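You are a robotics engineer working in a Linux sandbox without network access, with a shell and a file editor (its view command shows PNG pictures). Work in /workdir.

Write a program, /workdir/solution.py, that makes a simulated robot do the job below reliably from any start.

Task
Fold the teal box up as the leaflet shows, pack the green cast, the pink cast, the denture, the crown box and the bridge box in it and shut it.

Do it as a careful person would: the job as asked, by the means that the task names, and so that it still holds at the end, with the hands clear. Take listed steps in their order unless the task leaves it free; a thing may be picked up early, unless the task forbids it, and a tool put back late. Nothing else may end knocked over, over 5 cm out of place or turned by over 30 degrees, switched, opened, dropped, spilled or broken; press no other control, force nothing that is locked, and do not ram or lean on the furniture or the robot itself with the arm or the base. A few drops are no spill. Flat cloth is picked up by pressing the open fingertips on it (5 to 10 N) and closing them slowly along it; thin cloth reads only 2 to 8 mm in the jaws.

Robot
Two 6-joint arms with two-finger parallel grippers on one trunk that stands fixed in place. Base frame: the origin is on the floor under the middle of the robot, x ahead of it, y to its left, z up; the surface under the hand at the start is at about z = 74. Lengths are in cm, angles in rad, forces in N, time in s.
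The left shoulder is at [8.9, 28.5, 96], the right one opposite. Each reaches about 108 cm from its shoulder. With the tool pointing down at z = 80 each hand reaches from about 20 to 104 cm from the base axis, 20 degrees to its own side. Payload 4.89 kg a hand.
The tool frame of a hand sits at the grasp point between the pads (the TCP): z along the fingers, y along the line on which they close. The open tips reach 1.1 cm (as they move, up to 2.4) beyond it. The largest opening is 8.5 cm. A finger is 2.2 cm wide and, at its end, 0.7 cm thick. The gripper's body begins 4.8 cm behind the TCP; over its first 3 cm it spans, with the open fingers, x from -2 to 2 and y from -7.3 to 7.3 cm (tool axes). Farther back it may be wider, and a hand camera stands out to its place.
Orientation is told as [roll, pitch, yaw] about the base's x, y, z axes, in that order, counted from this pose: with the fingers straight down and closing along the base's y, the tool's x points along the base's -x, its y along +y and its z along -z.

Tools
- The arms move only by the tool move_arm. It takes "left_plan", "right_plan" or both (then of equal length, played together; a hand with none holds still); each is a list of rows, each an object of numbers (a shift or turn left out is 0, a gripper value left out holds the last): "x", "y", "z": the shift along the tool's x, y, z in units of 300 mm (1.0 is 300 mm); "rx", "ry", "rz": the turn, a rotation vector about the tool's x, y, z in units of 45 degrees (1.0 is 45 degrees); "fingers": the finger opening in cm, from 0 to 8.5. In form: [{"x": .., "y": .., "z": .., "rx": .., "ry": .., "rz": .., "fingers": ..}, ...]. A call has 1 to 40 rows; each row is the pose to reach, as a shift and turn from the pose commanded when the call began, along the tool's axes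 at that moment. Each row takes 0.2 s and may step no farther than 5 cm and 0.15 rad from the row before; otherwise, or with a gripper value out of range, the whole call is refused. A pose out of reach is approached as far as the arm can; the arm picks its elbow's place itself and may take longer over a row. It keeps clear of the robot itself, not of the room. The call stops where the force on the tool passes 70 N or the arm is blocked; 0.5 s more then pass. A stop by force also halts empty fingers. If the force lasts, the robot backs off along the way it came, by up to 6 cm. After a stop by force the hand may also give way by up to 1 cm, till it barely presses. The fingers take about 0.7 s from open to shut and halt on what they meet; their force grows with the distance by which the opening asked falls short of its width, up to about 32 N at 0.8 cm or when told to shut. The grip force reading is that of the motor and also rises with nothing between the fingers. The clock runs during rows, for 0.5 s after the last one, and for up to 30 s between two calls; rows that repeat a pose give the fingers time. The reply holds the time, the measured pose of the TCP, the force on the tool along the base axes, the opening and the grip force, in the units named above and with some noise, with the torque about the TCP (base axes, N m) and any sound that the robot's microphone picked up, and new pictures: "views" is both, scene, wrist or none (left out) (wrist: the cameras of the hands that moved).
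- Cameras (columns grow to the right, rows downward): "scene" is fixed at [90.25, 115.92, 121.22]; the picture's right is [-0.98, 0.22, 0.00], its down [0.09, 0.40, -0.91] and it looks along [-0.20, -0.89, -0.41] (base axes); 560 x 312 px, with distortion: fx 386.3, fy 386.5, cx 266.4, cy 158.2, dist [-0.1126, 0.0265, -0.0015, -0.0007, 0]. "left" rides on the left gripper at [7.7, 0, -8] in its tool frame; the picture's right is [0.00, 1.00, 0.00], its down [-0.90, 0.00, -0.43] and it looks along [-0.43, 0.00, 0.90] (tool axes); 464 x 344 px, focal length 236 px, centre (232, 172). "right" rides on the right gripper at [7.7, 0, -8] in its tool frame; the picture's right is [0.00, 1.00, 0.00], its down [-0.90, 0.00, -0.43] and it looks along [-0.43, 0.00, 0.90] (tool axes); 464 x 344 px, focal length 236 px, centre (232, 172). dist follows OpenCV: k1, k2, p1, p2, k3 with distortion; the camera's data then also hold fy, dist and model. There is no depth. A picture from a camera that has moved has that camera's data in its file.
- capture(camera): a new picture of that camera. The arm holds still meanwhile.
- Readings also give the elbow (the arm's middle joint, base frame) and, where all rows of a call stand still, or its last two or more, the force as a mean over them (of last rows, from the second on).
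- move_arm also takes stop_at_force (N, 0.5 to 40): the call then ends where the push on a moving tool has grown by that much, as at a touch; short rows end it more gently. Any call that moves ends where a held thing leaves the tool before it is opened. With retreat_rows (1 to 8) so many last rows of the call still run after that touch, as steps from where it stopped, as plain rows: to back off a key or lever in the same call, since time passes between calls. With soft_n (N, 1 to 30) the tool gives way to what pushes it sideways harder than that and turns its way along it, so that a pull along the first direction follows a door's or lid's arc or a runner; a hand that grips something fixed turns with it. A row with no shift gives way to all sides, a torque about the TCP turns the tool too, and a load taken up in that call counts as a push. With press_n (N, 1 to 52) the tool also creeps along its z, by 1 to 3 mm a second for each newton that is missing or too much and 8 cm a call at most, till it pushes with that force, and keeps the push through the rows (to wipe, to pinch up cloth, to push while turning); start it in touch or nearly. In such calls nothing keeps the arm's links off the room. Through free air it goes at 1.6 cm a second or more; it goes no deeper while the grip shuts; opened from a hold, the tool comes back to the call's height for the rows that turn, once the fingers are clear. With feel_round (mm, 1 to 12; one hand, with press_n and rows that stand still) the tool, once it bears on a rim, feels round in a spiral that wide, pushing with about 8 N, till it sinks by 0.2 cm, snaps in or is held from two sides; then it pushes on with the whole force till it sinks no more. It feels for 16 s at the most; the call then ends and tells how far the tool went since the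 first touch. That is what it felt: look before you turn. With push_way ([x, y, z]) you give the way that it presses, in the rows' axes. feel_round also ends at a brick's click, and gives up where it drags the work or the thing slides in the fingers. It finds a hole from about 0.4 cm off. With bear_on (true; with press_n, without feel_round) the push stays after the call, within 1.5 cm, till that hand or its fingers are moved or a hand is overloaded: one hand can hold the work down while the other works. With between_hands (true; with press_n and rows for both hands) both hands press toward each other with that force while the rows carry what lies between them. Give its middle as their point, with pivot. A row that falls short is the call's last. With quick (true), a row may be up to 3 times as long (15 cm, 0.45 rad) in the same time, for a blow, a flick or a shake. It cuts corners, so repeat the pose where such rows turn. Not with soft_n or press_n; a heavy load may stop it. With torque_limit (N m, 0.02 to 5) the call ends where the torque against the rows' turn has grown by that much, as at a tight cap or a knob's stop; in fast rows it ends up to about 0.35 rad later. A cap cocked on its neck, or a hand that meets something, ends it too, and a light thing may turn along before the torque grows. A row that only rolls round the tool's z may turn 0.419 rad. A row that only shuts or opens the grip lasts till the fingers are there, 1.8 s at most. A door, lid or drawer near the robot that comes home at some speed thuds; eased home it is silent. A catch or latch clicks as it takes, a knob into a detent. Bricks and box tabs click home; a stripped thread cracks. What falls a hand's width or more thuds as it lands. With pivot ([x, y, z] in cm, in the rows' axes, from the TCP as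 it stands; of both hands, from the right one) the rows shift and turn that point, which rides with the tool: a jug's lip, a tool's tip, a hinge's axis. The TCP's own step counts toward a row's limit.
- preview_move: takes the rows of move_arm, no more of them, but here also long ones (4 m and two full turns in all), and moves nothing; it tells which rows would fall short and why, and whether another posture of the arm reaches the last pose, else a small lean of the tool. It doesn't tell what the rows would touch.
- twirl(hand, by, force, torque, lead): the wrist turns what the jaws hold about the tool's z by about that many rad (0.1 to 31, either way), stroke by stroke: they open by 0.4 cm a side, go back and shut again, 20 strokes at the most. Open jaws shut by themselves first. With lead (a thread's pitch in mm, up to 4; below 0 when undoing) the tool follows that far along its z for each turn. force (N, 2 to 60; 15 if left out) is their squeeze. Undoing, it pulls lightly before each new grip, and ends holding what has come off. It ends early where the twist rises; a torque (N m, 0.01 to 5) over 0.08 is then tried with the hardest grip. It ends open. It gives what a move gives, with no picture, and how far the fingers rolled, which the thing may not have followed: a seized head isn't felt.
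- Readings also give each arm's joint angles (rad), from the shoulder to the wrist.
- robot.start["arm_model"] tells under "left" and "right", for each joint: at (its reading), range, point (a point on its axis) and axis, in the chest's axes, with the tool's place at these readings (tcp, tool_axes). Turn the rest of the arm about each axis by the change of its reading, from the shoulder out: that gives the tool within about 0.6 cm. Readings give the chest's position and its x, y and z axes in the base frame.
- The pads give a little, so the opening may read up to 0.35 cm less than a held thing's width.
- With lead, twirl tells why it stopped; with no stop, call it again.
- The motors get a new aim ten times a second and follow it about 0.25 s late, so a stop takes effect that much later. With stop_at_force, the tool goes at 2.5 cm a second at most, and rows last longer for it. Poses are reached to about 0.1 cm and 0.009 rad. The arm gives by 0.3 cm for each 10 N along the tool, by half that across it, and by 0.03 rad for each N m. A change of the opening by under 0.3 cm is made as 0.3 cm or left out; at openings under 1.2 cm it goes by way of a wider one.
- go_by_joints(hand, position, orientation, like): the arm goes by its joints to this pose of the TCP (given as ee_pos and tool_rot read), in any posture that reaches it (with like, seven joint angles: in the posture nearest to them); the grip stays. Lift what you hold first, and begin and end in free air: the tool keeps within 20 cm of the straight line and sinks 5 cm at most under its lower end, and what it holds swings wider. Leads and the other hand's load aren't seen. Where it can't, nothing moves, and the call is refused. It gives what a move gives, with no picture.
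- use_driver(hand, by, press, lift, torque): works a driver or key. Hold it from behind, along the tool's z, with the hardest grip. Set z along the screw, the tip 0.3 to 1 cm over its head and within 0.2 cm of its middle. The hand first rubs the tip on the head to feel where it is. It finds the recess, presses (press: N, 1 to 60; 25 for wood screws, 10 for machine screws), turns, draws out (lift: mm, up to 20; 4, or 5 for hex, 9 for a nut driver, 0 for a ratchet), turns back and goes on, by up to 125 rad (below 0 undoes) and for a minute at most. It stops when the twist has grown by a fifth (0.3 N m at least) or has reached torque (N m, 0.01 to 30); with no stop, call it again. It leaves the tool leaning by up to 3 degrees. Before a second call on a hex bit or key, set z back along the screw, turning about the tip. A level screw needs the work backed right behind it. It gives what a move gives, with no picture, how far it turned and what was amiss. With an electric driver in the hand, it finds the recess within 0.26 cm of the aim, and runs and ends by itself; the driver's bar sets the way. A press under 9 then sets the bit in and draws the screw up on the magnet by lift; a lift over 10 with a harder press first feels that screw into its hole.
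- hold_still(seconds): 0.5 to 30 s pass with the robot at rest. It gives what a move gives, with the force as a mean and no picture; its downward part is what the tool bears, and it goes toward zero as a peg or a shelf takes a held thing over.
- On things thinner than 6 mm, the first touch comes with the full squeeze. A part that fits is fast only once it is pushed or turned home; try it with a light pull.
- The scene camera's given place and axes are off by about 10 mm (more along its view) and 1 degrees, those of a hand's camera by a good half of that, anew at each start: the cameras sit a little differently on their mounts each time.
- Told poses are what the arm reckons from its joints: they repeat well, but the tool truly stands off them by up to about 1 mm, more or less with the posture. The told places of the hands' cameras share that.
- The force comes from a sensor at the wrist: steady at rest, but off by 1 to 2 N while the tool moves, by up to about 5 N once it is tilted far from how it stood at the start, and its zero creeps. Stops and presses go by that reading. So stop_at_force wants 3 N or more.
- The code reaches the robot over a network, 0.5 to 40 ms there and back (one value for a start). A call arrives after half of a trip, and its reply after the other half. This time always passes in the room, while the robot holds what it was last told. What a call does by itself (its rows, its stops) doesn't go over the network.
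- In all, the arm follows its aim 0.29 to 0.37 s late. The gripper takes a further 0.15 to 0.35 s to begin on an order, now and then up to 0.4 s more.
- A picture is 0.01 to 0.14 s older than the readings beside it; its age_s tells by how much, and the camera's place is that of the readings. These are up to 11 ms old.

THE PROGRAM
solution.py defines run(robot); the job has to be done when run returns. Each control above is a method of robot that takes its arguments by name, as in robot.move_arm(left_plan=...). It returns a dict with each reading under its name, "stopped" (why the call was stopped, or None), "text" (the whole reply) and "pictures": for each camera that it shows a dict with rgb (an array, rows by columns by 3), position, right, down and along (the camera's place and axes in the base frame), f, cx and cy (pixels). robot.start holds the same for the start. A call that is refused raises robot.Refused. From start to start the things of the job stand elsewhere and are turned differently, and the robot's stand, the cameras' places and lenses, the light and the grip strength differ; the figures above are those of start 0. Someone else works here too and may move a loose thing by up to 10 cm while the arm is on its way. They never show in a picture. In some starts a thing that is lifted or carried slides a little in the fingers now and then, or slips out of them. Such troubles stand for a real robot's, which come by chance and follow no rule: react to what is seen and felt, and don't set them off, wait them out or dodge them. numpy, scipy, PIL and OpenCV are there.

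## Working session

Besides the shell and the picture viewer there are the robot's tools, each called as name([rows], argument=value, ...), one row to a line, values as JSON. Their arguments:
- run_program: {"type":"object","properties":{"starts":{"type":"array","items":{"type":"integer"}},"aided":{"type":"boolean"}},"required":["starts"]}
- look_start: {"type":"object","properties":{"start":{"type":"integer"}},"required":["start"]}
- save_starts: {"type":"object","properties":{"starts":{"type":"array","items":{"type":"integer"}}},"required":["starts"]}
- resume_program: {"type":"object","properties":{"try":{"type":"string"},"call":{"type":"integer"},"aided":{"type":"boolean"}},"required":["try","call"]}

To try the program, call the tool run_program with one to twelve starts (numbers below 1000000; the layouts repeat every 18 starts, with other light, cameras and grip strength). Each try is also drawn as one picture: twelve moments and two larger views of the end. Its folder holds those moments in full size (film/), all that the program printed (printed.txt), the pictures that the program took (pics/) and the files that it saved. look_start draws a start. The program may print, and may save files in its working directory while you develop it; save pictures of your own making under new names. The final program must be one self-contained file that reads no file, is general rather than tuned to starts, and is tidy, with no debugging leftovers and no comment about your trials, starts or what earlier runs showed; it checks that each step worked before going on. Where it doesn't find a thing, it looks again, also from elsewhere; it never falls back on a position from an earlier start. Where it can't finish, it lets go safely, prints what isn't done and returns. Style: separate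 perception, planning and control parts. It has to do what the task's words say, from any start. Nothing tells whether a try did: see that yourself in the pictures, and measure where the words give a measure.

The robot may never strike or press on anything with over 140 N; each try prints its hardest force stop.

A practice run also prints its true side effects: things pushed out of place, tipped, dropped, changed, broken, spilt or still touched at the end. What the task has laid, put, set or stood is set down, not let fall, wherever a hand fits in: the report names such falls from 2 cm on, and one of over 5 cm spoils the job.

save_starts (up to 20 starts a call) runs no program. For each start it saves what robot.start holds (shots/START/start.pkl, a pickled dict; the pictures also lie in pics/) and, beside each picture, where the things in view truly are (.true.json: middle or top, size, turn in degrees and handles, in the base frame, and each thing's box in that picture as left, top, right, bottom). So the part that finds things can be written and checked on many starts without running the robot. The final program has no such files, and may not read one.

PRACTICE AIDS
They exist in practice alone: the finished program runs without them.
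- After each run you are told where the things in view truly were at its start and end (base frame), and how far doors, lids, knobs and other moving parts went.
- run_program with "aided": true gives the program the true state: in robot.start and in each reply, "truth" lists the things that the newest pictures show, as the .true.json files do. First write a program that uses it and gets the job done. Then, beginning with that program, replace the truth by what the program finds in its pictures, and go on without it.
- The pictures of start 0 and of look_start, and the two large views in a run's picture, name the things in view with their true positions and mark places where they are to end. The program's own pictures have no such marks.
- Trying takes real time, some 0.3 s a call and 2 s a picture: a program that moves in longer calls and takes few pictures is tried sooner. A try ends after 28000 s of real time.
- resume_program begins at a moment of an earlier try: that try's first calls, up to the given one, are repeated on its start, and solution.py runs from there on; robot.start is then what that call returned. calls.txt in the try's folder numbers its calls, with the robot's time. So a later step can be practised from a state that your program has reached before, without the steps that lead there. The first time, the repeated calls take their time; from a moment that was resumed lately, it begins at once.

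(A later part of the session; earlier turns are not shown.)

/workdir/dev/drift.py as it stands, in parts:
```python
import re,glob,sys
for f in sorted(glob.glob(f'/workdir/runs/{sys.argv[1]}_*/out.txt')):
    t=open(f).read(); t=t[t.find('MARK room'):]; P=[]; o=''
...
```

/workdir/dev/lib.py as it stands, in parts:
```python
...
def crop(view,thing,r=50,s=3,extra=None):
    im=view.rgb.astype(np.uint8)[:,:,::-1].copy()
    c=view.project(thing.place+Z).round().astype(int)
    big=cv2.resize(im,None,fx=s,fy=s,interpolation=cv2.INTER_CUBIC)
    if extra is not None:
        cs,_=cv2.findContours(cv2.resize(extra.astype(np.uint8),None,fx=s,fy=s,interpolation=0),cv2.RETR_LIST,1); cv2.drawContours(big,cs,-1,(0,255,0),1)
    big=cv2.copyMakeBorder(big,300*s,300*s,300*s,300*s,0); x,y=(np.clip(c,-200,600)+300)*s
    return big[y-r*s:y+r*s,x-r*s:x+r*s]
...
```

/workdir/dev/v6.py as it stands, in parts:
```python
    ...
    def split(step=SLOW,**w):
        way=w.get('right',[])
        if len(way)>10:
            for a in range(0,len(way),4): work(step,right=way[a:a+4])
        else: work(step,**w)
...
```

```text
truly, at the end (base frame, cm): teal box left lid wing middle [48.9, 8.1, 77.7], turned to 88.2 degrees (shut 90.0, open 0.0); teal box right lid wing middle [60.1, -6.6, 77.7], turned to 88.1 degrees (shut 90.0, open 0.0); teal box left side middle [48.4, 8.2, 76.9], turned to 90.0 degrees (shut 90.0, open 0.0); teal box right side middle [60.1, -7.1, 76.9], turned to 89.9 degrees (shut 90.0, open 0.0); teal box lid middle [54.8, 1.0, 79.9], turned to 90.9 degrees (shut 90.0, open 0.0); teal box wall top middle [48.0, -4.2, 79.6], turned to 90.8 degrees (shut 90.0, open 0.0); teal box back wall middle [60.8, 5.6, 76.9], turned to 87.6 degrees (shut 90.0, open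 0.0); teal box lid flap middle [48.7, -3.7, 77.8], turned to 88.7 degrees (shut 90.0, open 0.0); teal box inner wall middle [48.3, -4.0, 76.9], turned to 88.5 degrees (shut 90.0, open 0.0); teal box front wall middle [47.7, -4.4, 76.9], turned to 89.5 degrees (shut 90.0, open 0.0)
truly, parts that move: teal box right lid wing turns from 90 (shut) to 0 (open) degrees: 0 at the start, -1.3 to 109.6 on the way, 88.1 at the end; teal box lid flap turns from 90 (shut) to 0 (open) degrees: 0 at the start, 0 to 108.6 on the way, 88.7 at the end; teal box lid turns from 90 (shut) to 0 (open) degrees: 0 at the start, -0.1 to 90.9 on the way, 90.9 at the end; teal box right back ear turns from 90 (shut) to 0 (open) degrees: 0 at the start, -67.9 to 146 on the way, 89.5 at the end; teal box right side turns from 90 (shut) to 0 (open) degrees: 0 at the start, 0 to 157.8 on the way, 89.9 at the end; teal box right front ear turns from 90 (shut) to 0 (open) degrees: -0 at the start, -68 to 144.1 on the way, 89.6 at the end; teal box back wall turns from 90 (shut) to 0 (open) degrees: -0 at the start, -0.1 to 90.4 on the way, 87.6 at the end; teal box left lid wing turns from 90 (shut) to 0 (open) degrees: 0 at the start, 0 to 119 on the way, 88.2 at the end
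The box is folded, packed and shut.

start 156: the program ran to its end; ended at 925 s after 449 calls; force stops 0; side effects: none; picture: runs/062_start156/film.png
truly, at the start (base frame, cm): teal box middle [75.7, 22.2, 74.1], turned -31.0 degrees; green cast middle [107.9, 60.7, 75.3], turned -25.0 degrees; teal box inside top [75.8, 22.4, 74.3], turned -31.0 degrees; pink cast middle [97.4, 54.1, 75.3], turned -103.0 degrees; denture middle [66.9, -14.9, 75.0], turned 86.0 degrees; crown box middle [56.1, -1.1, 75.1], turned -161.0 degrees; bridge box middle [53.3, 10.8, 75.1], turned 155.0 degrees; teal box inner wall middle [66.8, 7.7, 74.1], turned to -0.0 degrees (shut 90.0, open 0.0); teal box wall top middle [68.4, 10.3, 74.1], turned to -0.0 degrees (shut 90.0, open 0.0); teal box front wall middle [70.0, 12.9, 74.1], turned to -0.0 degrees (shut 90.0, open 0.0); teal box left front ear middle [59.5, 19.5, 74.1], turned to -0.0 degrees (shut 90.0, open 0.0); teal box left back ear middle [70.7, 37.9, 74.1], turned to 0.0 degrees (shut 90.0, open 0.0); teal box left lid wing middle [77.3, 46.6, 74.1], turned to 0.0 degrees (shut 90.0, open 0.0); teal box right front ear middle [80.7, 6.6, 74.1], turned to -0.0 degrees (shut 90.0, open 0.0); teal box left side middle [65.1, 28.7, 74.1], turned to 0.0 degrees (shut 90.0, open 0.0); teal box lid middle [86.8, 40.5, 74.1], turned to 0.0 degrees (shut 90.0, open 0.0)
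truly, at the end (base frame, cm): teal box left lid wing middle [47.8, 7.0, 77.7], turned to 88.2 degrees (shut 90.0, open 0.0); teal box right lid wing middle [58.8, -7.9, 77.7], turned to 88.2 degrees (shut 90.0, open 0.0); teal box left side middle [47.3, 7.1, 76.9], turned to 90.3 degrees (shut 90.0, open 0.0); teal box right side middle [58.7, -8.4, 76.9], turned to 90.1 degrees (shut 90.0, open 0.0); teal box lid middle [53.6, -0.2, 79.9], turned to 90.9 degrees (shut 90.0, open 0.0); teal box wall top middle [46.7, -5.3, 79.6], turned to 90.8 degrees (shut 90.0, open 0.0); teal box back wall middle [59.7, 4.3, 76.9], turned to 87.6 degrees (shut 90.0, open 0.0); teal box lid flap middle [47.4, -4.8, 77.8], turned to 88.7 degrees (shut 90.0, open 0.0); teal box inner wall middle [47.0, -5.1, 76.9], turned to 88.4 degrees (shut 90.0, open 0.0); teal box front wall middle [46.4, -5.5, 76.9], turned to 89.5 degrees (shut 90.0, open 0.0)
truly, parts that move: teal box inner wall turns from 90 (shut) to 0 (open) degrees: -0 at the start, -0 to 108.6 on the way, 88.4 at the end; teal box wall top turns from 90 (shut) to 0 (open) degrees: -0 at the start, -0 to 98.4 on the way, 90.8 at the end; teal box front wall turns from 90 (shut) to 0 (open) degrees: -0 at the start, -0.2 to 90.9 on the way, 89.5 at the end; teal box left front ear turns from 90 (shut) to 0 (open) degrees: -0 at the start, -62 to 144.1 on the way, 89.6 at the end; teal box left back ear turns from 90 (shut) to 0 (open) degrees: 0 at the start, -62 to 148.9 on the way, 89.5 at the end; teal box left lid wing turns from 90 (shut) to 0 (open) degrees: 0 at the start, 0 to 119 on the way, 88.2 at the end; teal box right front ear turns from 90 (shut) to 0 (open) degrees: -0 at the start, -66 to 142.9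 on the way, 89.6 at the end; teal box left side turns from 90 (shut) to 0 (open) degrees: 0 at the start, 0 to 155.9 on the way, 90.3 at the end
The box is folded, packed and shut.

start 157: the program ran to its end; ended at 952 s after 440 calls; force stops 0; side effects: none; picture: runs/062_start157/film.png
truly, at the start (base frame, cm): teal box middle [76.1, 22.6, 74.1], turned -17.0 degrees; green cast middle [106.1, 62.8, 75.3], turned 62.0 degrees; teal box inside top [76.1, 22.7, 74.3], turned -17.0 degrees; pink cast middle [99.4, 53.7, 75.3], turned -60.0 degrees; denture middle [56.0, -14.4, 75.0], turned -77.0 degrees; crown box middle [51.5, 15.8, 75.1], turned -12.0 degrees; bridge box middle [52.1, 1.2, 75.1], turned 165.0 degrees; teal box left lid wing middle [71.7, 46.6, 74.1], turned to 0.0 degrees (shut 90.0, open 0.0); teal box left back ear middle [67.4, 36.5, 74.1], turned to 0.0 degrees (shut 90.0, open 0.0); teal box inner wall middle [71.0, 6.3, 74.1], turned to -0.0 degrees (shut 90.0, open 0.0); teal box left front ear middle [61.0, 16.0, 74.1], turned to -0.0 degrees (shut 90.0, open 0.0); teal box wall top middle [71.9, 9.2, 74.1], turned to -0.0 degrees (shut 90.0, open 0.0); teal box front wall middle [72.8, 12.1, 74.1], turned to -0.0 degrees (shut 90.0, open 0.0); teal box left side middle [64.2, 26.2, 74.1], turned to 0.0 degrees (shut 90.0, open 0.0); teal box lid middle [82.4, 42.9, 74.1], turned to -0.0 degrees (shut 90.0, open 0.0); teal box back wall middle [79.3, 33.0, 74.1], turned to -0.0 degrees (shut 90.0, open 0.0)
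truly, at the end (base frame, cm): teal box left lid wing middle [49.7, 7.7, 77.7], turned to 88.1 degrees (shut 90.0, open 0.0); teal box right lid wing middle [60.9, -7.1, 77.7], turned to 88.1 degrees (shut 90.0, open 0.0); teal box left side middle [49.2, 7.8, 76.9], turned to 90.0 degrees (shut 90.0, open 0.0); teal box right side middle [60.8, -7.6, 76.9], turned to 89.6 degrees (shut 90.0, open 0.0); teal box lid middle [55.6, 0.5, 79.8], turned to 91.0 degrees (shut 90.0, open 0.0); teal box wall top middle [48.7, -4.7, 79.6], turned to 90.9 degrees (shut 90.0, open 0.0); teal box back wall middle [61.6, 5.1, 76.9], turned to 87.6 degrees (shut 90.0, open 0.0); teal box lid flap middle [49.4, -4.1, 77.7], turned to 88.5 degrees (shut 90.0, open 0.0); teal box inner wall middle [49.0, -4.4, 76.9], turned to 88.3 degrees (shut 90.0, open 0.0); teal box front wall middle [48.5, -4.9, 76.9], turned to 89.5 degrees (shut 90.0, open 0.0)
truly, parts that move: teal box left lid wing turns from 90 (shut) to 0 (open) degrees: 0 at the start, 0 to 118.2 on the way, 88.1 at the end; teal box left back ear turns from 90 (shut) to 0 (open) degrees: 0 at the start, -63.7 to 149.1 on the way, 89.5 at the end; teal box inner wall turns from 90 (shut) to 0 (open) degrees: -0 at the start, -0 to 108.6 on the way, 88.3 at the end; teal box left front ear turns from 90 (shut) to 0 (open) degrees: -0 at the start, -63.7 to 145.9 on the way, 89.6 at the end; teal box wall top turns from 90 (shut) to 0 (open) degrees: -0 at the start, -0 to 98.4 on the way, 90.9 at the end; teal box front wall turns from 90 (shut) to 0 (open) degrees: -0 at the start, -0 to 90.8 on the way, 89.5 at the end; teal box left side turns from 90 (shut) to 0 (open) degrees: 0 at the start, 0 to 156.4 on the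 way, 90 at the end; teal box lid turns from 90 (shut) to 0 (open) degrees: -0 at the start, -0.2 to 91 on the way, 91 at the end
The box is folded, packed and shut.

start 158: the program ran to its end; ended at 807 s after 379 calls; force stops 0; side effects: none; picture: runs/062_start158/film.png
truly, at the start (base frame, cm): teal box middle [77.0, 29.7, 74.1], turned -57.0 degrees; green cast middle [89.0, 60.5, 75.3], turned 85.0 degrees; teal box inside top [77.2, 29.8, 74.3], turned -57.0 degrees; pink cast middle [109.8, 59.7, 75.3], turned 74.0 degrees; denture middle [68.6, -4.7, 75.0], turned -116.0 degrees; crown box middle [53.1, 5.2, 75.1], turned 60.0 degrees; bridge box middle [49.9, -2.9, 75.1], turned 165.0 degrees; teal box left front ear middle [61.2, 34.2, 74.1], turned to -0.0 degrees (shut 90.0, open 0.0); teal box right front ear middle [74.7, 13.4, 74.1], turned to -0.0 degrees (shut 90.0, open 0.0); teal box inner wall middle [62.7, 20.4, 74.1], turned to -0.0 degrees (shut 90.0, open 0.0); teal box left side middle [70.3, 40.1, 74.1], turned to 0.0 degrees (shut 90.0, open 0.0); teal box wall top middle [65.2, 22.1, 74.1], turned to -0.0 degrees (shut 90.0, open 0.0); teal box front wall middle [67.8, 23.7, 74.1], turned to -0.0 degrees (shut 90.0, open 0.0); teal box right side middle [83.8, 19.2, 74.1], turned to 0.0 degrees (shut 90.0, open 0.0); teal box left back ear middle [79.3, 45.9, 74.1], turned to 0.0 degrees (shut 90.0, open 0.0); leaflet middle [102.5, 1.5, 87.3], turned -137.0 degrees
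truly, at the end (base frame, cm): teal box left lid wing middle [47.4, 11.8, 77.7], turned to 88.2 degrees (shut 90.0, open 0.0); teal box right lid wing middle [57.7, -3.6, 77.7], turned to 88.2 degrees (shut 90.0, open 0.0); teal box left side middle [46.9, 12.0, 76.9], turned to 90.0 degrees (shut 90.0, open 0.0); teal box right side middle [57.6, -4.1, 76.9], turned to 90.1 degrees (shut 90.0, open 0.0); teal box lid middle [52.8, 4.3, 79.8], turned to 91.1 degrees (shut 90.0, open 0.0); teal box wall top middle [45.7, -0.4, 79.6], turned to 90.7 degrees (shut 90.0, open 0.0); teal box back wall middle [59.1, 8.5, 76.9], turned to 87.6 degrees (shut 90.0, open 0.0); teal box lid flap middle [46.4, 0.0, 77.7], turned to 88.5 degrees (shut 90.0, open 0.0); teal box inner wall middle [46.0, -0.2, 76.9], turned to 88.6 degrees (shut 90.0, open 0.0); teal box front wall middle [45.4, -0.6, 76.9], turned to 89.5 degrees (shut 90.0, open 0.0); leaflet middle [102.5, 1.5, 87.3], turned -137.0 degrees
truly, parts that move: teal box left front ear turns from 90 (shut) to 0 (open) degrees: -0 at the start, -65.8 to 144.9 on the way, 89.6 at the end; teal box right front ear turns from 90 (shut) to 0 (open) degrees: -0 at the start, -67.9 to 144.2 on the way, 89.6 at the end; teal box inner wall turns from 90 (shut) to 0 (open) degrees: -0 at the start, -0 to 108.2 on the way, 88.6 at the end; teal box left side turns from 90 (shut) to 0 (open) degrees: 0 at the start, 0 to 157.1 on the way, 90 at the end; teal box wall top turns from 90 (shut) to 0 (open) degrees: -0 at the start, -0 to 98.5 on the way, 90.7 at the end; teal box front wall turns from 90 (shut) to 0 (open) degrees: -0 at the start, -0 to 90.7 on the way, 89.5 at the end; teal box right side turns from 90 (shut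) to 0 (open) degrees: 0 at the start, 0 to 157.7 on the way, 90.1 at the end; teal box left back ear turns from 90 (shut) to 0 (open) degrees: 0 at the start, -65.7 to 148.9 on the way, 89.5 at the end
The box is folded, packed and shut.

start 159: the program ran to its end; ended at 882 s after 413 calls; force stops 0; side effects: none; picture: runs/062_start159/film.png
truly, at the start (base frame, cm): teal box middle [74.0, 20.1, 74.1], turned -16.0 degrees; green cast middle [98.4, 56.9, 75.3], turned -37.0 degrees; teal box inside top [74.1, 20.3, 74.3], turned -16.0 degrees; pink cast middle [108.8, 54.6, 75.3], turned 64.0 degrees; denture middle [78.9, -6.2, 75.0], turned 153.0 degrees; crown box middle [58.7, -13.7, 75.1], turned 165.0 degrees; bridge box middle [51.4, 6.2, 75.1], turned 32.0 degrees; teal box left lid wing middle [69.1, 44.1, 74.1], turned to 0.0 degrees (shut 90.0, open 0.0); teal box left back ear middle [65.1, 33.9, 74.1], turned to 0.0 degrees (shut 90.0, open 0.0); teal box lid middle [79.9, 40.6, 74.1], turned to -0.0 degrees (shut 90.0, open 0.0); teal box inner wall middle [69.3, 3.7, 74.1], turned to -0.0 degrees (shut 90.0, open 0.0); teal box back wall middle [77.0, 30.6, 74.1], turned to -0.0 degrees (shut 90.0, open 0.0); teal box wall top middle [70.1, 6.6, 74.1], turned to -0.0 degrees (shut 90.0, open 0.0); teal box lid flap middle [82.7, 50.2, 74.1], turned to 0.0 degrees (shut 90.0, open 0.0); teal box left side middle [62.1, 23.5, 74.1], turned to 0.0 degrees (shut 90.0, open 0.0); teal box front wall middle [71.0, 9.6, 74.1], turned to -0.0 degrees (shut 90.0, open 0.0)
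truly, at the end (base frame, cm): teal box left lid wing middle [49.1, 8.0, 77.8], turned to 88.2 degrees (shut 90.0, open 0.0); teal box right lid wing middle [60.7, -6.4, 77.8], turned to 88.1 degrees (shut 90.0, open 0.0); teal box left side middle [48.6, 8.1, 76.9], turned to 90.2 degrees (shut 90.0, open 0.0); teal box right side middle [60.7, -6.9, 76.9], turned to 89.6 degrees (shut 90.0, open 0.0); teal box lid middle [55.2, 1.0, 79.9], turned to 90.7 degrees (shut 90.0, open 0.0); teal box wall top middle [48.5, -4.4, 79.6], turned to 92.2 degrees (shut 90.0, open 0.0); teal box back wall middle [61.1, 5.8, 76.9], turned to 87.6 degrees (shut 90.0, open 0.0); teal box lid flap middle [49.2, -3.8, 77.8], turned to 88.8 degrees (shut 90.0, open 0.0); teal box inner wall middle [48.8, -4.1, 76.9], turned to 87.0 degrees (shut 90.0, open 0.0); teal box front wall middle [48.3, -4.6, 76.9], turned to 89.5 degrees (shut 90.0, open 0.0)
truly, parts that move: teal box left lid wing turns from 90 (shut) to 0 (open) degrees: 0 at the start, 0 to 117.9 on the way, 88.2 at the end; teal box left back ear turns from 90 (shut) to 0 (open) degrees: 0 at the start, -62 to 149.3 on the way, 89.5 at the end; teal box lid turns from 90 (shut) to 0 (open) degrees: -0 at the start, -0.2 to 90.7 on the way, 90.7 at the end; teal box inner wall turns from 90 (shut) to 0 (open) degrees: -0 at the start, -0 to 108.8 on the way, 87 at the end; teal box back wall turns from 90 (shut) to 0 (open) degrees: -0 at the start, -0 to 90.1 on the way, 87.6 at the end; teal box wall top turns from 90 (shut) to 0 (open) degrees: -0 at the start, -0 to 98.4 on the way, 92.2 at the end; teal box lid flap turns from 90 (shut) to 0 (open) degrees: 0 at the start, -0.1 to 108.8 on the way, 88.8 at the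 end; teal box left side turns from 90 (shut) to 0 (open) degrees: 0 at the start, 0 to 155.9 on the way, 90.2 at the end
The box is folded, packed and shut.

start 160: the program ran to its end; ended at 824 s after 382 calls; force stops 0; side effects: none; picture: runs/062_start160/film.png
truly, at the start (base frame, cm): teal box middle [65.3, 19.3, 74.1], turned -22.0 degrees; green cast middle [90.5, 57.6, 75.3], turned 100.0 degrees; teal box inside top [65.3, 19.5, 74.3], turned -22.0 degrees; pink cast middle [109.5, 57.4, 75.3], turned 163.0 degrees; denture middle [62.8, -9.1, 75.0], turned -154.0 degrees; crown box middle [78.0, -5.4, 75.1], turned -56.0 degrees; bridge box middle [41.4, 0.6, 75.1], turned -70.0 degrees; teal box left back ear middle [57.7, 33.9, 74.1], turned to 0.0 degrees (shut 90.0, open 0.0); teal box left lid wing middle [62.7, 43.6, 74.1], turned to 0.0 degrees (shut 90.0, open 0.0); teal box left side middle [53.7, 23.9, 74.1], turned to 0.0 degrees (shut 90.0, open 0.0); teal box inner wall middle [59.0, 3.5, 74.1], turned to -0.0 degrees (shut 90.0, open 0.0); teal box back wall middle [69.3, 29.5, 74.1], turned to -0.0 degrees (shut 90.0, open 0.0); teal box wall top middle [60.1, 6.3, 74.1], turned to -0.0 degrees (shut 90.0, open 0.0); teal box lid middle [73.1, 39.1, 74.1], turned to -0.0 degrees (shut 90.0, open 0.0); teal box front wall middle [61.2, 9.2, 74.1], turned to -0.0 degrees (shut 90.0, open 0.0); teal box left front ear middle [49.8, 13.9, 74.1], turned to -0.0 degrees (shut 90.0, open 0.0)
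truly, at the end (base frame, cm): teal box left lid wing middle [47.9, 12.9, 77.8], turned to 88.2 degrees (shut 90.0, open 0.0); teal box right lid wing middle [57.0, -3.3, 77.8], turned to 88.1 degrees (shut 90.0, open 0.0); teal box left side middle [47.4, 13.0, 76.9], turned to 90.2 degrees (shut 90.0, open 0.0); teal box right side middle [56.9, -3.8, 76.9], turned to 90.0 degrees (shut 90.0, open 0.0); teal box lid middle [52.8, 5.0, 79.9], turned to 90.7 degrees (shut 90.0, open 0.0); teal box wall top middle [45.3, 0.8, 79.7], turned to 89.4 degrees (shut 90.0, open 0.0); teal box back wall middle [59.3, 8.7, 76.9], turned to 87.6 degrees (shut 90.0, open 0.0); teal box lid flap middle [46.0, 1.2, 77.8], turned to 88.8 degrees (shut 90.0, open 0.0); teal box inner wall middle [45.6, 1.0, 77.0], turned to 89.9 degrees (shut 90.0, open 0.0); teal box front wall middle [45.0, 0.6, 76.9], turned to 89.5 degrees (shut 90.0, open 0.0)
truly, parts that move: teal box left back ear turns from 90 (shut) to 0 (open) degrees: 0 at the start, -67 to 148.9 on the way, 89.5 at the end; teal box left lid wing turns from 90 (shut) to 0 (open) degrees: 0 at the start, 0 to 118.8 on the way, 88.2 at the end; teal box left side turns from 90 (shut) to 0 (open) degrees: 0 at the start, 0 to 157.5 on the way, 90.2 at the end; teal box inner wall turns from 90 (shut) to 0 (open) degrees: -0 at the start, -0 to 109 on the way, 89.9 at the end; teal box back wall turns from 90 (shut) to 0 (open) degrees: -0 at the start, -0 to 90.4 on the way, 87.6 at the end; teal box wall top turns from 90 (shut) to 0 (open) degrees: -0 at the start, -0 to 98.5 on the way, 89.4 at the end; teal box lid turns from 90 (shut) to 0 (open) degrees: -0 at the start, -0.1 to 90.7 on the way, 90.7 at the end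; teal box front wall turns from 90 (shut) to 0 (open) degrees: -0 at the start, -0 to 90.8 on the way, 89.5 at the end
The box is folded, packed and shut.

start 161: the program ran to its end; ended at 918 s after 431 calls; force stops 0; side effects: none; picture: runs/062_start161/film.png
truly, at the start (base frame, cm): teal box middle [73.7, 22.9, 74.1], turned -52.0 degrees; green cast middle [109.3, 46.8, 75.3], turned 143.0 degrees; teal box inside top [73.8, 23.0, 74.3], turned -52.0 degrees; pink cast middle [103.7, 59.0, 75.3], turned 59.0 degrees; denture middle [81.2, -5.6, 75.0], turned 127.0 degrees; crown box middle [60.1, -1.5, 75.1], turned 179.0 degrees; bridge box middle [43.8, 5.4, 75.1], turned 80.0 degrees; teal box left side middle [66.0, 32.6, 74.1], turned to 0.0 degrees (shut 90.0, open 0.0); teal box left front ear middle [57.6, 26.0, 74.1], turned to -0.0 degrees (shut 90.0, open 0.0); teal box left back ear middle [74.5, 39.2, 74.1], turned to 0.0 degrees (shut 90.0, open 0.0); teal box inner wall middle [60.2, 12.4, 74.1], turned to -0.0 degrees (shut 90.0, open 0.0); teal box wall top middle [62.6, 14.2, 74.1], turned to -0.0 degrees (shut 90.0, open 0.0); teal box right front ear middle [72.8, 6.5, 74.1], turned to -0.0 degrees (shut 90.0, open 0.0); teal box front wall middle [65.1, 16.1, 74.1], turned to -0.0 degrees (shut 90.0, open 0.0); teal box left lid wing middle [83.8, 45.1, 74.1], turned to 0.0 degrees (shut 90.0, open 0.0); teal box back wall middle [82.3, 29.6, 74.1], turned to -0.0 degrees (shut 90.0, open 0.0)
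truly, at the end (base frame, cm): teal box left lid wing middle [49.4, 7.7, 77.7], turned to 88.1 degrees (shut 90.0, open 0.0); teal box right lid wing middle [60.8, -6.9, 77.7], turned to 88.1 degrees (shut 90.0, open 0.0); teal box left side middle [48.9, 7.8, 76.9], turned to 89.8 degrees (shut 90.0, open 0.0); teal box right side middle [60.8, -7.4, 76.9], turned to 89.7 degrees (shut 90.0, open 0.0); teal box lid middle [55.4, 0.6, 79.8], turned to 91.2 degrees (shut 90.0, open 0.0); teal box wall top middle [48.7, -4.6, 79.6], turned to 91.4 degrees (shut 90.0, open 0.0); teal box back wall middle [61.4, 5.3, 76.9], turned to 87.6 degrees (shut 90.0, open 0.0); teal box lid flap middle [49.3, -4.1, 77.7], turned to 88.4 degrees (shut 90.0, open 0.0); teal box inner wall middle [49.0, -4.4, 76.9], turned to 87.9 degrees (shut 90.0, open 0.0); teal box front wall middle [48.4, -4.9, 76.9], turned to 89.5 degrees (shut 90.0, open 0.0)
truly, parts that move: teal box left side turns from 90 (shut) to 0 (open) degrees: 0 at the start, 0 to 156.3 on the way, 89.8 at the end; teal box left front ear turns from 90 (shut) to 0 (open) degrees: -0 at the start, -63.2 to 143.9 on the way, 89.6 at the end; teal box left back ear turns from 90 (shut) to 0 (open) degrees: 0 at the start, -63.1 to 150.3 on the way, 89.5 at the end; teal box inner wall turns from 90 (shut) to 0 (open) degrees: -0 at the start, -0 to 108.8 on the way, 87.9 at the end; teal box wall top turns from 90 (shut) to 0 (open) degrees: -0 at the start, -0 to 98.4 on the way, 91.4 at the end; teal box right front ear turns from 90 (shut) to 0 (open) degrees: -0 at the start, -68.1 to 142.2 on the way, 89.6 at the end; teal box front wall turns from 90 (shut) to 0 (open) degrees: -0 at the start, -0 to 90.8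 on the way, 89.5 at the end; teal box left lid wing turns from 90 (shut) to 0 (open) degrees: 0 at the start, 0 to 118.5 on the way, 88.1 at the end
The box is folded, packed and shut.

start 162: the program ran to its end; ended at 812 s after 382 calls; force stops 0; side effects: none; picture: runs/062_start162/film.png
truly, at the start (base frame, cm): teal box middle [70.1, 18.4, 74.1], turned -26.0 degrees; green cast middle [87.8, 61.0, 75.3], turned 139.0 degrees; teal box inside top [70.2, 18.5, 74.3], turned -26.0 degrees; pink cast middle [102.7, 57.6, 75.3], turned 34.0 degrees; denture middle [52.0, -7.0, 75.0], turned -132.0 degrees; crown box middle [71.9, -9.0, 75.1], turned -21.0 degrees; bridge box middle [44.0, 12.1, 75.1], turned -93.0 degrees; teal box inner wall middle [62.5, 3.1, 74.1], turned to -0.0 degrees (shut 90.0, open 0.0); teal box wall top middle [63.9, 5.8, 74.1], turned to -0.0 degrees (shut 90.0, open 0.0); teal box front wall middle [65.2, 8.6, 74.1], turned to -0.0 degrees (shut 90.0, open 0.0); teal box left front ear middle [54.2, 14.2, 74.1], turned to -0.0 degrees (shut 90.0, open 0.0); teal box left lid wing middle [69.5, 42.8, 74.1], turned to 0.0 degrees (shut 90.0, open 0.0); teal box right front ear middle [76.4, 3.3, 74.1], turned to -0.0 degrees (shut 90.0, open 0.0); teal box left back ear middle [63.7, 33.5, 74.1], turned to 0.0 degrees (shut 90.0, open 0.0); teal box lid middle [79.5, 37.5, 74.1], turned to 0.0 degrees (shut 90.0, open 0.0); teal box left side middle [59.0, 23.9, 74.1], turned to 0.0 degrees (shut 90.0, open 0.0)
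truly, at the end (base frame, cm): teal box left lid wing middle [48.2, 14.2, 77.7], turned to 88.2 degrees (shut 90.0, open 0.0); teal box right lid wing middle [56.7, -2.3, 77.7], turned to 88.2 degrees (shut 90.0, open 0.0); teal box left side middle [47.8, 14.4, 76.9], turned to 90.1 degrees (shut 90.0, open 0.0); teal box right side middle [56.6, -2.8, 76.9], turned to 90.0 degrees (shut 90.0, open 0.0); teal box lid middle [52.8, 6.1, 79.8], turned to 91.1 degrees (shut 90.0, open 0.0); teal box wall top middle [45.2, 2.2, 79.7], turned to 90.2 degrees (shut 90.0, open 0.0); teal box back wall middle [59.5, 9.6, 76.9], turned to 87.6 degrees (shut 90.0, open 0.0); teal box inner wall middle [45.5, 2.4, 76.9], turned to 89.1 degrees (shut 90.0, open 0.0); teal box front wall middle [44.9, 2.1, 76.9], turned to 89.5 degrees (shut 90.0, open 0.0)
truly, parts that move: teal box inner wall turns from 90 (shut) to 0 (open) degrees: -0 at the start, -0 to 108.9 on the way, 89.1 at the end; teal box wall top turns from 90 (shut) to 0 (open) degrees: -0 at the start, -0 to 98.5 on the way, 90.2 at the end; teal box front wall turns from 90 (shut) to 0 (open) degrees: -0 at the start, -0 to 90.8 on the way, 89.5 at the end; teal box left front ear turns from 90 (shut) to 0 (open) degrees: -0 at the start, -66.3 to 144.8 on the way, 89.6 at the end; teal box left lid wing turns from 90 (shut) to 0 (open) degrees: 0 at the start, 0 to 118.5 on the way, 88.2 at the end; teal box right front ear turns from 90 (shut) to 0 (open) degrees: -0 at the start, -67.6 to 143.4 on the way, 89.6 at the end; teal box left back ear turns from 90 (shut) to 0 (open) degrees: 0 at the start, -66.2 to 147.5 on the way, 89.5 at the end; teal box lid turns from 90 (shut) to 0 (open) degrees: 0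 at the start, -0.1 to 91.1 on the way, 91.1 at the end
The box is folded, packed and shut.

start 163: the program ran to its end; ended at 881 s after 413 calls; force stops 0; side effects: none; picture: runs/062_start163/film.png
truly, at the start (base frame, cm): teal box middle [72.0, 23.9, 74.1], turned -28.0 degrees; green cast middle [103.0, 62.4, 75.3], turned -176.0 degrees; teal box inside top [72.1, 24.1, 74.3], turned -28.0 degrees; pink cast middle [109.1, 45.5, 75.3], turned 178.0 degrees; denture middle [68.3, -14.8, 75.0], turned -166.0 degrees; crown box middle [48.9, 8.2, 75.1], turned 45.0 degrees; bridge box middle [58.4, 2.1, 75.1], turned 114.0 degrees; teal box left lid wing middle [72.2, 48.4, 74.1], turned to 0.0 degrees (shut 90.0, open 0.0); teal box left back ear middle [66.1, 39.2, 74.1], turned to 0.0 degrees (shut 90.0, open 0.0); teal box inner wall middle [64.0, 8.9, 74.1], turned to -0.0 degrees (shut 90.0, open 0.0); teal box wall top middle [65.5, 11.5, 74.1], turned to -0.0 degrees (shut 90.0, open 0.0); teal box left side middle [61.0, 29.7, 74.1], turned to 0.0 degrees (shut 90.0, open 0.0); teal box front wall middle [66.9, 14.3, 74.1], turned to -0.0 degrees (shut 90.0, open 0.0); teal box lid middle [82.0, 42.8, 74.1], turned to -0.0 degrees (shut 90.0, open 0.0); teal box back wall middle [77.1, 33.6, 74.1], turned to -0.0 degrees (shut 90.0, open 0.0); teal box left front ear middle [56.0, 20.2, 74.1], turned to -0.0 degrees (shut 90.0, open 0.0)
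truly, at the end (base frame, cm): teal box left lid wing middle [49.5, 7.1, 77.8], turned to 88.2 degrees (shut 90.0, open 0.0); teal box right lid wing middle [60.6, -7.8, 77.8], turned to 88.2 degrees (shut 90.0, open 0.0); teal box left side middle [49.0, 7.2, 76.9], turned to 90.1 degrees (shut 90.0, open 0.0); teal box right side middle [60.6, -8.3, 76.9], turned to 90.0 degrees (shut 90.0, open 0.0); teal box lid middle [55.4, -0.1, 79.9], turned to 90.8 degrees (shut 90.0, open 0.0); teal box wall top middle [48.5, -5.3, 79.6], turned to 90.7 degrees (shut 90.0, open 0.0); teal box back wall middle [61.4, 4.4, 76.9], turned to 87.6 degrees (shut 90.0, open 0.0); teal box lid flap middle [49.2, -4.8, 77.8], turned to 88.7 degrees (shut 90.0, open 0.0); teal box inner wall middle [48.8, -5.0, 76.9], turned to 88.6 degrees (shut 90.0, open 0.0); teal box front wall middle [48.2, -5.5, 76.9], turned to 89.5 degrees (shut 90.0, open 0.0)
truly, parts that move: teal box left lid wing turns from 90 (shut) to 0 (open) degrees: 0 at the start, 0 to 117.8 on the way, 88.2 at the end; teal box left back ear turns from 90 (shut) to 0 (open) degrees: 0 at the start, -65.8 to 148.4 on the way, 89.5 at the end; teal box inner wall turns from 90 (shut) to 0 (open) degrees: -0 at the start, -0 to 108.9 on the way, 88.6 at the end; teal box wall top turns from 90 (shut) to 0 (open) degrees: -0 at the start, -0 to 98.5 on the way, 90.7 at the end; teal box left side turns from 90 (shut) to 0 (open) degrees: 0 at the start, 0 to 157.1 on the way, 90.1 at the end; teal box front wall turns from 90 (shut) to 0 (open) degrees: -0 at the start, -0 to 90.8 on the way, 89.5 at the end; teal box lid turns from 90 (shut) to 0 (open) degrees: -0 at the start, -0.3 to 90.8 on the way, 90.8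 at the end; teal box back wall turns from 90 (shut) to 0 (open) degrees: -0 at the start, -0 to 90.4 on the way, 87.6 at the end
The box is folded, packed and shut.
```

```bash
cd /workdir && ls runs/062_start152 && ls runs/062_start152/pics | tail -12 && tail -42 runs/062_start152/calls.txt | cut -c1-150
```

```text
calls.txt
film
film.png
pics
printed.txt
solution.py
431_right.json
431_right.png
436_right.json
436_right.png
439_left.json
439_left.png
440_right.json
440_right.png
468_left.json
468_left.png
469_right.json
469_right.png
375 811.8 s capture
376 813.4 s move_arm
377 816.2 s move_arm
378 818.5 s move_arm
379 822.7 s move_arm
380 822.7 s capture
381 826.5 s move_arm
382 828.5 s move_arm
383 830.2 s move_arm
384 832.2 s move_arm
385 832.2 s capture
386 835.4 s move_arm
387 839.1 s move_arm
388 839.1 s capture
389 839.2 s capture
390 845.1 s move_arm
391 846.2 s move_arm
392 847.9 s move_arm
393 854.0 s move_arm
394 857.6 s hold_still
395 859.0 s move_arm
396 859.9 s move_arm
397 865.2 s move_arm
398 868.1 s move_arm
399 872.0 s move_arm
400 875.8 s move_arm
401 877.7 s move_arm
402 881.8 s move_arm
403 883.5 s move_arm
404 886.3 s move_arm
405 890.3 s move_arm
406 894.6 s move_arm
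407 896.9 s move_arm
408 899.8 s move_arm
409 902.3 s move_arm
410 904.2 s move_arm
411 907.7 s hold_still
412 908.6 s move_arm
413 909.5 s move_arm
414 912.0 s move_arm
415 912.0 s capture
416 912.0 s capture
```

```bash
cd /workdir && cat dev/src/e_lookout.py dev/src/d_control.py
```

```text
class Lookout:
    """Points the hands' cameras and keeps what they have shown."""

    def __init__(self, hands):
        self.hands = hands
        self.mounts = {hand: np.zeros(6) for hand in SIDE}
        self.sightings = []
        self.box = self.bench = None
        self.things = {}

    def view(self, hand):
        picture = self.hands.picture(hand)
        return View(hand, picture, self.hands.where(hand), self.hands.opening(hand), self.mounts)

    def give_room(self, hand):
        """Takes the other hand out of this one's way."""
        other = OTHER[hand]
        if np.linalg.norm((self.hands.aim[other] - plan_rest(other))[:3, 3]) > 3:
            self.hands.travel(other, plan_rest(other), WIDE_OPEN)

    def views_from(self, hand, tools):
        self.give_room(hand)
        views = []
        for tool in tools:
            self.hands.follow({hand: plan_travel(hand, self.hands.aim[hand], tool, WIDE_OPEN)})
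            views.append(self.view(hand))
        return views

    def others(self, name):
        return [thing for thing in self.things.values() if thing.name != name]

    # ---- The scene as a whole ----

    def survey(self):
        """Finds the blank, the table, the leaflet and the things, and how the cameras sit."""
        views = []
        for aside in (0, -1, 1):
            for hand in ("right", "left"):
                views += self.views_from(hand, plan_scan(hand, aside))
            blank = find_blank(views)
            if blank is None:
                continue
            for hand in SIDE:
                views += self.views_from(hand, plan_blank_views(hand, blank))
            self.box = find_blank(views) or blank
            self.calibrate(views)
            self.bench = Bench(find_table(views, self.box), find_leaflet(views, self.box))
            if self.bench.leaflet is not None:
                break
        if self.box is None:
            raise Failure("the teal blank was not found")
        for name in KINDS:
            if not self.spot(name, views, afresh=True):
                self.search(name)

    def calibrate(self, views):
        self.sightings.append((fit_box(views, self.box), views))
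        self.box = calibrate(self.mounts, self.sightings)[-1]

    # ---- The things ----

    def spot(self, name, views, afresh=False):
        """Looks for a thing, unless afresh only where no other one is known; tells whether it was there."""
        known = raised_shapes(self.box) + [thing.corners for thing in self.others(name)
                                           if is_inside(thing, self.box) or not afresh]
        for thing in find_things(views, name, TABLE, known):
            in_reach = min(stretch(hand, thing.place) for hand in SIDE) < TILTED_REACH + 12
            if thing.misfit < 0.6 and in_reach and clearance(self.bench.top, thing.place) < 2:
                if lies_on(thing, self.box):
                    thing = min(find_things(views, name, TABLE + CARD, known) or [thing],
                                key=lambda other: np.linalg.norm(other.place - thing.place))
                self.things[name] = thing
                return True
        return False

    def search(self, name, afresh=True):
        """Looks round where a thing was last, and then all over the table; what it was mistaken for is sought anew."""
        if name in self.things:
            place = self.things[name].place
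            hand = hand_for(place)
            lean = np.interp(stretch(hand, place), (70, 105), (0, 30))
            for distance, twist in ((42, 0), (36, 70), (36, -70)):
                if self.spot(name, self.views_from(hand, [plan_view(hand, place, distance, twist, lean)])):
                    return
        for aside in (-1, 1, 0):
            for hand in ("right", "left"):
                if self.spot(name, self.views_from(hand, plan_scan(hand, aside)), afresh):
                    for other in self.others(name):
                        if np.linalg.norm(other.place - self.things[name].place) < 2.5:
                            del self.things[other.name]
                            self.search(other.name, afresh=False)
                    return
        raise Failure(f"the {name} was not found")

    # ---- The box ----

    def follow_blank(self, hands, expected):
        views = [self.view(hand) for hand in hands]
        self.box = fit_box(views, search_box(views, expected, 12, 30))

    def standby(self, hand):
        return placed(self.box.frame, [plan_standby(hand, 20 < self.box.lid_slope < 110)])[0]

    def go_to_standby(self):
        for hand in SIDE:
            self.hands.travel(hand, *self.standby(hand))

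    def look_at_box(self, ranges):
        """Both cameras look at the box from their standby, and from elsewhere if it isn't there."""
        for _ in range(3):
            views = [self.view(hand) for hand in SIDE]
            before, self.box = self.box, locate_box(views, self.box, ranges)
            if mismatch(views, self.box) > POOR_MATCH:
                views = [view for hand in SIDE for view in self.views_from(hand, plan_blank_views(hand, before))]
                self.box = locate_box(views, before, ranges)
            elif is_near(self.box.frame, before.frame):
                return
            self.go_to_standby()
        raise Failure("the box was not found")

    def find_box_again(self):
        self.go_to_standby()
        self.look_at_box(LEANING if self.box.angles else {})

    def has_box_stayed(self, view):
        return mismatch([view], self.box) < POOR_MATCH

    def look_into_box(self, hand):
        """Sees where the things in the box lie, and looks for those that aren't there."""
        def look():
            self.give_room(hand)
            self.hands.travel(hand, plan_inside_view(self.hands.aim[hand], self.box), WIDE_OPEN)
            return self.view(hand)

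        names = [name for name, thing in self.things.items() if is_inside(thing, self.box)]
        view, before = look(), self.box
        if not self.has_box_stayed(view):
            self.find_box_again()
            for name in names:
                self.things[name] = self.things[name].moved(self.box.frame @ inverse(before.frame))
            view = look()
        for name in names:
            if not self.spot(name, [view]):
                self.search(name)
# ======================================================================================
# Control
# ======================================================================================

TOOL_DOWN = np.diag([-1.0, 1.0, -1.0])
FAST, CARRYING, SLOW, GENTLE = 4.5, 3.0, 1.5, 0.6
MOST_ROWS = 40
GIVE = 0.03


class Hands:
    """Moves the two hands through absolute waypoints: (pose, finger gap), either may be None."""

    def __init__(self, robot):
        self.robot = robot
        self.reply, self.clicks = robot.start, 0
        self.aim = {hand: self.where(hand) for hand in SIDE}
        self.gap = {hand: min(self.opening(hand), WIDE_OPEN) for hand in SIDE}

    def where(self, hand):
        rotation = Rotation.from_euler("xyz", self.reply[f"{hand}_tool_rot"]).as_matrix()
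        return pose(self.reply[f"{hand}_ee_pos"], rotation @ TOOL_DOWN)

    def force(self, hand):
        return np.array(self.reply[f"{hand}_force"], float)

    def opening(self, hand):
        return float(self.reply[f"{hand}_finger_gap"])

    def _sample(self, ways, step):
        """Cuts the hands' ways into rows that reach their n-th waypoints together."""
        rows = {hand: [] for hand in ways}
        now = {hand: (self.aim[hand], self.gap[hand]) for hand in ways}
        turn_step = min(0.14, 0.14 * step)
        for index in range(max(len(way) for way in ways.values())):
            goals, count = {}, 1
            for hand, way in ways.items():
                goal, gap = way[min(index, len(way) - 1)]
                goal = now[hand][0] if goal is None else goal
                goals[hand] = (goal, now[hand][1] if gap is None else gap)
                count = max(count, np.linalg.norm((goal - now[hand][0])[:3, 3]) / step,
                            np.linalg.norm(turn_between(now[hand][0], goal)) / turn_step)
            count = int(np.ceil(count - 1e-6))
            for hand, (goal, gap) in goals.items():
                rows[hand] += [(blend(now[hand][0], goal, k / count), gap) for k in range(1, count + 1)]
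            now = goals
        return rows

    def _plan(self, hand, rows):
        plan = []
        for goal, gap in rows:
            change = inverse(self.aim[hand]) @ goal
            values = [*change[:3, 3] / 30, *turn_between(np.eye(4), change) / (np.pi / 4), gap]
            plan.append(dict(zip(("x", "y", "z", "rx", "ry", "rz", "fingers"), map(float, values))))
        return plan

    def _call(self, rows, **options):
        plans = {f"{hand}_plan": self._plan(hand, part) for hand, part in rows.items()}
        self.reply = self.robot.move_arm(**plans, **options)
        self.clicks += str(self.reply.get("heard")).count("click")
        for hand, part in rows.items():
            self.aim[hand], self.gap[hand] = part[-1]

    def _settle(self, hand, free):
        """Keeps the record of the commanded pose true; tells whether the hand arrived."""
        actual = self.where(hand)
        off = np.linalg.norm((actual - self.aim[hand])[:3, 3])
        askew = np.linalg.norm(turn_between(actual, self.aim[hand]))
        arrived = off < 2.0 and askew < 0.08 and not self.reply["stopped"]
        if not arrived:
            self.aim[hand] = actual
        elif free:
            self.aim[hand] = blend(self.aim[hand], actual, 1.0 if off > 0.15 or askew > 0.012 else 0.3)
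        return arrived

    def follow(self, ways, step=FAST, free=True, carrying=False, **options):
        """Runs the ways of one or both hands; tells whether they got to their ends."""
        rows = self._sample(ways, step)
        while all(rows.values()):
            self._call({hand: part[:MOST_ROWS] for hand, part in rows.items()}, **options)
            parted = re.search(r"row (\d+).*left the tool", self.reply["stopped"] or "")
            last = all(len(part) <= MOST_ROWS for part in rows.values())
            arrived = all([self._settle(hand, free and last) for hand in rows])
            if parted and not carrying:
                done = int(parted.group(1)) - 1
                rows = self._sample({hand: part[done:] for hand, part in rows.items()}, step)
            elif arrived:
                rows = {hand: part[MOST_ROWS:] for hand, part in rows.items()}
            else:
                return False
        return True

    def move(self, hand, way, step=FAST, free=True, **options):
        if not self.follow({hand: way}, step, free, **options):
            raise Failure(f"the {hand} hand did not get through ({self.reply['stopped']})")

    def move_both(self, ways, step=FAST, free=True):
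        if not self.follow(ways, step, free):
            raise Failure(f"the hands did not get through ({self.reply['stopped']})")

    def work(self, hand, way, step=SLOW):
        """A move in touch with the work."""
        self.move(hand, way, step, free=False)

    def creep(self, ways, newtons=8.0):
        """Moves slowly and stops at a touch; tells whether the way was free."""
        return self.follow(ways, SLOW, free=False, stop_at_force=newtons)

    def travel(self, hand, goal, gap=None):
        self.move(hand, plan_travel(hand, self.aim[hand], goal, gap))

    def lift(self, hand, height):
        self.move(hand, [(shifted(self.aim[hand], height * Z), None)])

    def set_gap(self, hand, gap):
        self.work(hand, [(None, gap)] * 5)

    def press(self, hand, newtons, **options):
        """Presses straight down with a set force."""
        down = self.aim[hand][:3, :3].T @ -Z
        self._call({hand: [(self.aim[hand], self.gap[hand])] * 5},
                   press_n=newtons, push_way=[float(v) for v in down], **options)
        if self.reply["stopped"]:
            self.aim[hand] = self.where(hand)
            raise Failure(f"the {hand} hand could not press ({self.reply['stopped']})")
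        sunk = self.where(hand)[2, 3] - GIVE * self.force(hand)[2] - self.aim[hand][2, 3]
        self.aim[hand] = shifted(self.aim[hand], sunk * Z)

    def drag(self, ways, newtons):
        """Runs ways while the fingertips press down with a set force."""
        down = self.aim[next(iter(ways))][:3, :3].T @ -Z
        self.follow(ways, SLOW, free=False, press_n=newtons, push_way=[float(v) for v in down])
        self.aim.update({hand: shifted(self.where(hand), -GIVE * newtons * Z) for hand in ways})

    def release(self):
        """Both hands loosen their grip and back away along their fingers."""
        for hand in SIDE:
            here = (self.where(hand), min(self.opening(hand) + 1.5, WIDE_OPEN))
            self.follow({hand: [here] * 4 + [backed_off(here, 6)]}, SLOW)

    def wait(self, seconds):
        self.reply = self.robot.hold_still(seconds=seconds)

    def picture(self, camera):
        return self.robot.capture(camera=camera)["pictures"][camera]
```

```bash
cd /workdir && mkdir -p v && cat > dev/endpics.py <<'E'
"""python3 dev/endpics.py NNN: last in-box view of each try of a batch -> v/in.png; last view -> v/end.png"""
import sys,glob,os,cv2,numpy as np
ins,ends=[],[]
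for d in sorted(glob.glob(f'/workdir/runs/{sys.argv[1]}_*')):
    p=sorted(glob.glob(d+'/pics/*.png'),key=lambda f:int(os.path.basename(f).split('_')[0]))
    for lst,f,crop in((ins,p[-5],(60,0,404,270)),(ends,p[-1],(60,0,404,270))):
        im=cv2.imread(f)[crop[1]:crop[3],crop[0]:crop[2]].copy()
        cv2.putText(im,d.split('start')[1],(4,18),0,.6,(0,0,255),2); lst.append(im)
for lst,n in((ins,'in'),(ends,'end')):
    while len(lst)%4: lst.append(np.zeros_like(lst[0]))
    cv2.imwrite(f'/workdir/v/{n}.png',np.vstack([np.hstack(lst[i:i+4]) for i in range(0,len(lst),4)]))
E
python3 dev/endpics.py 062
```

```text
(no output)
```

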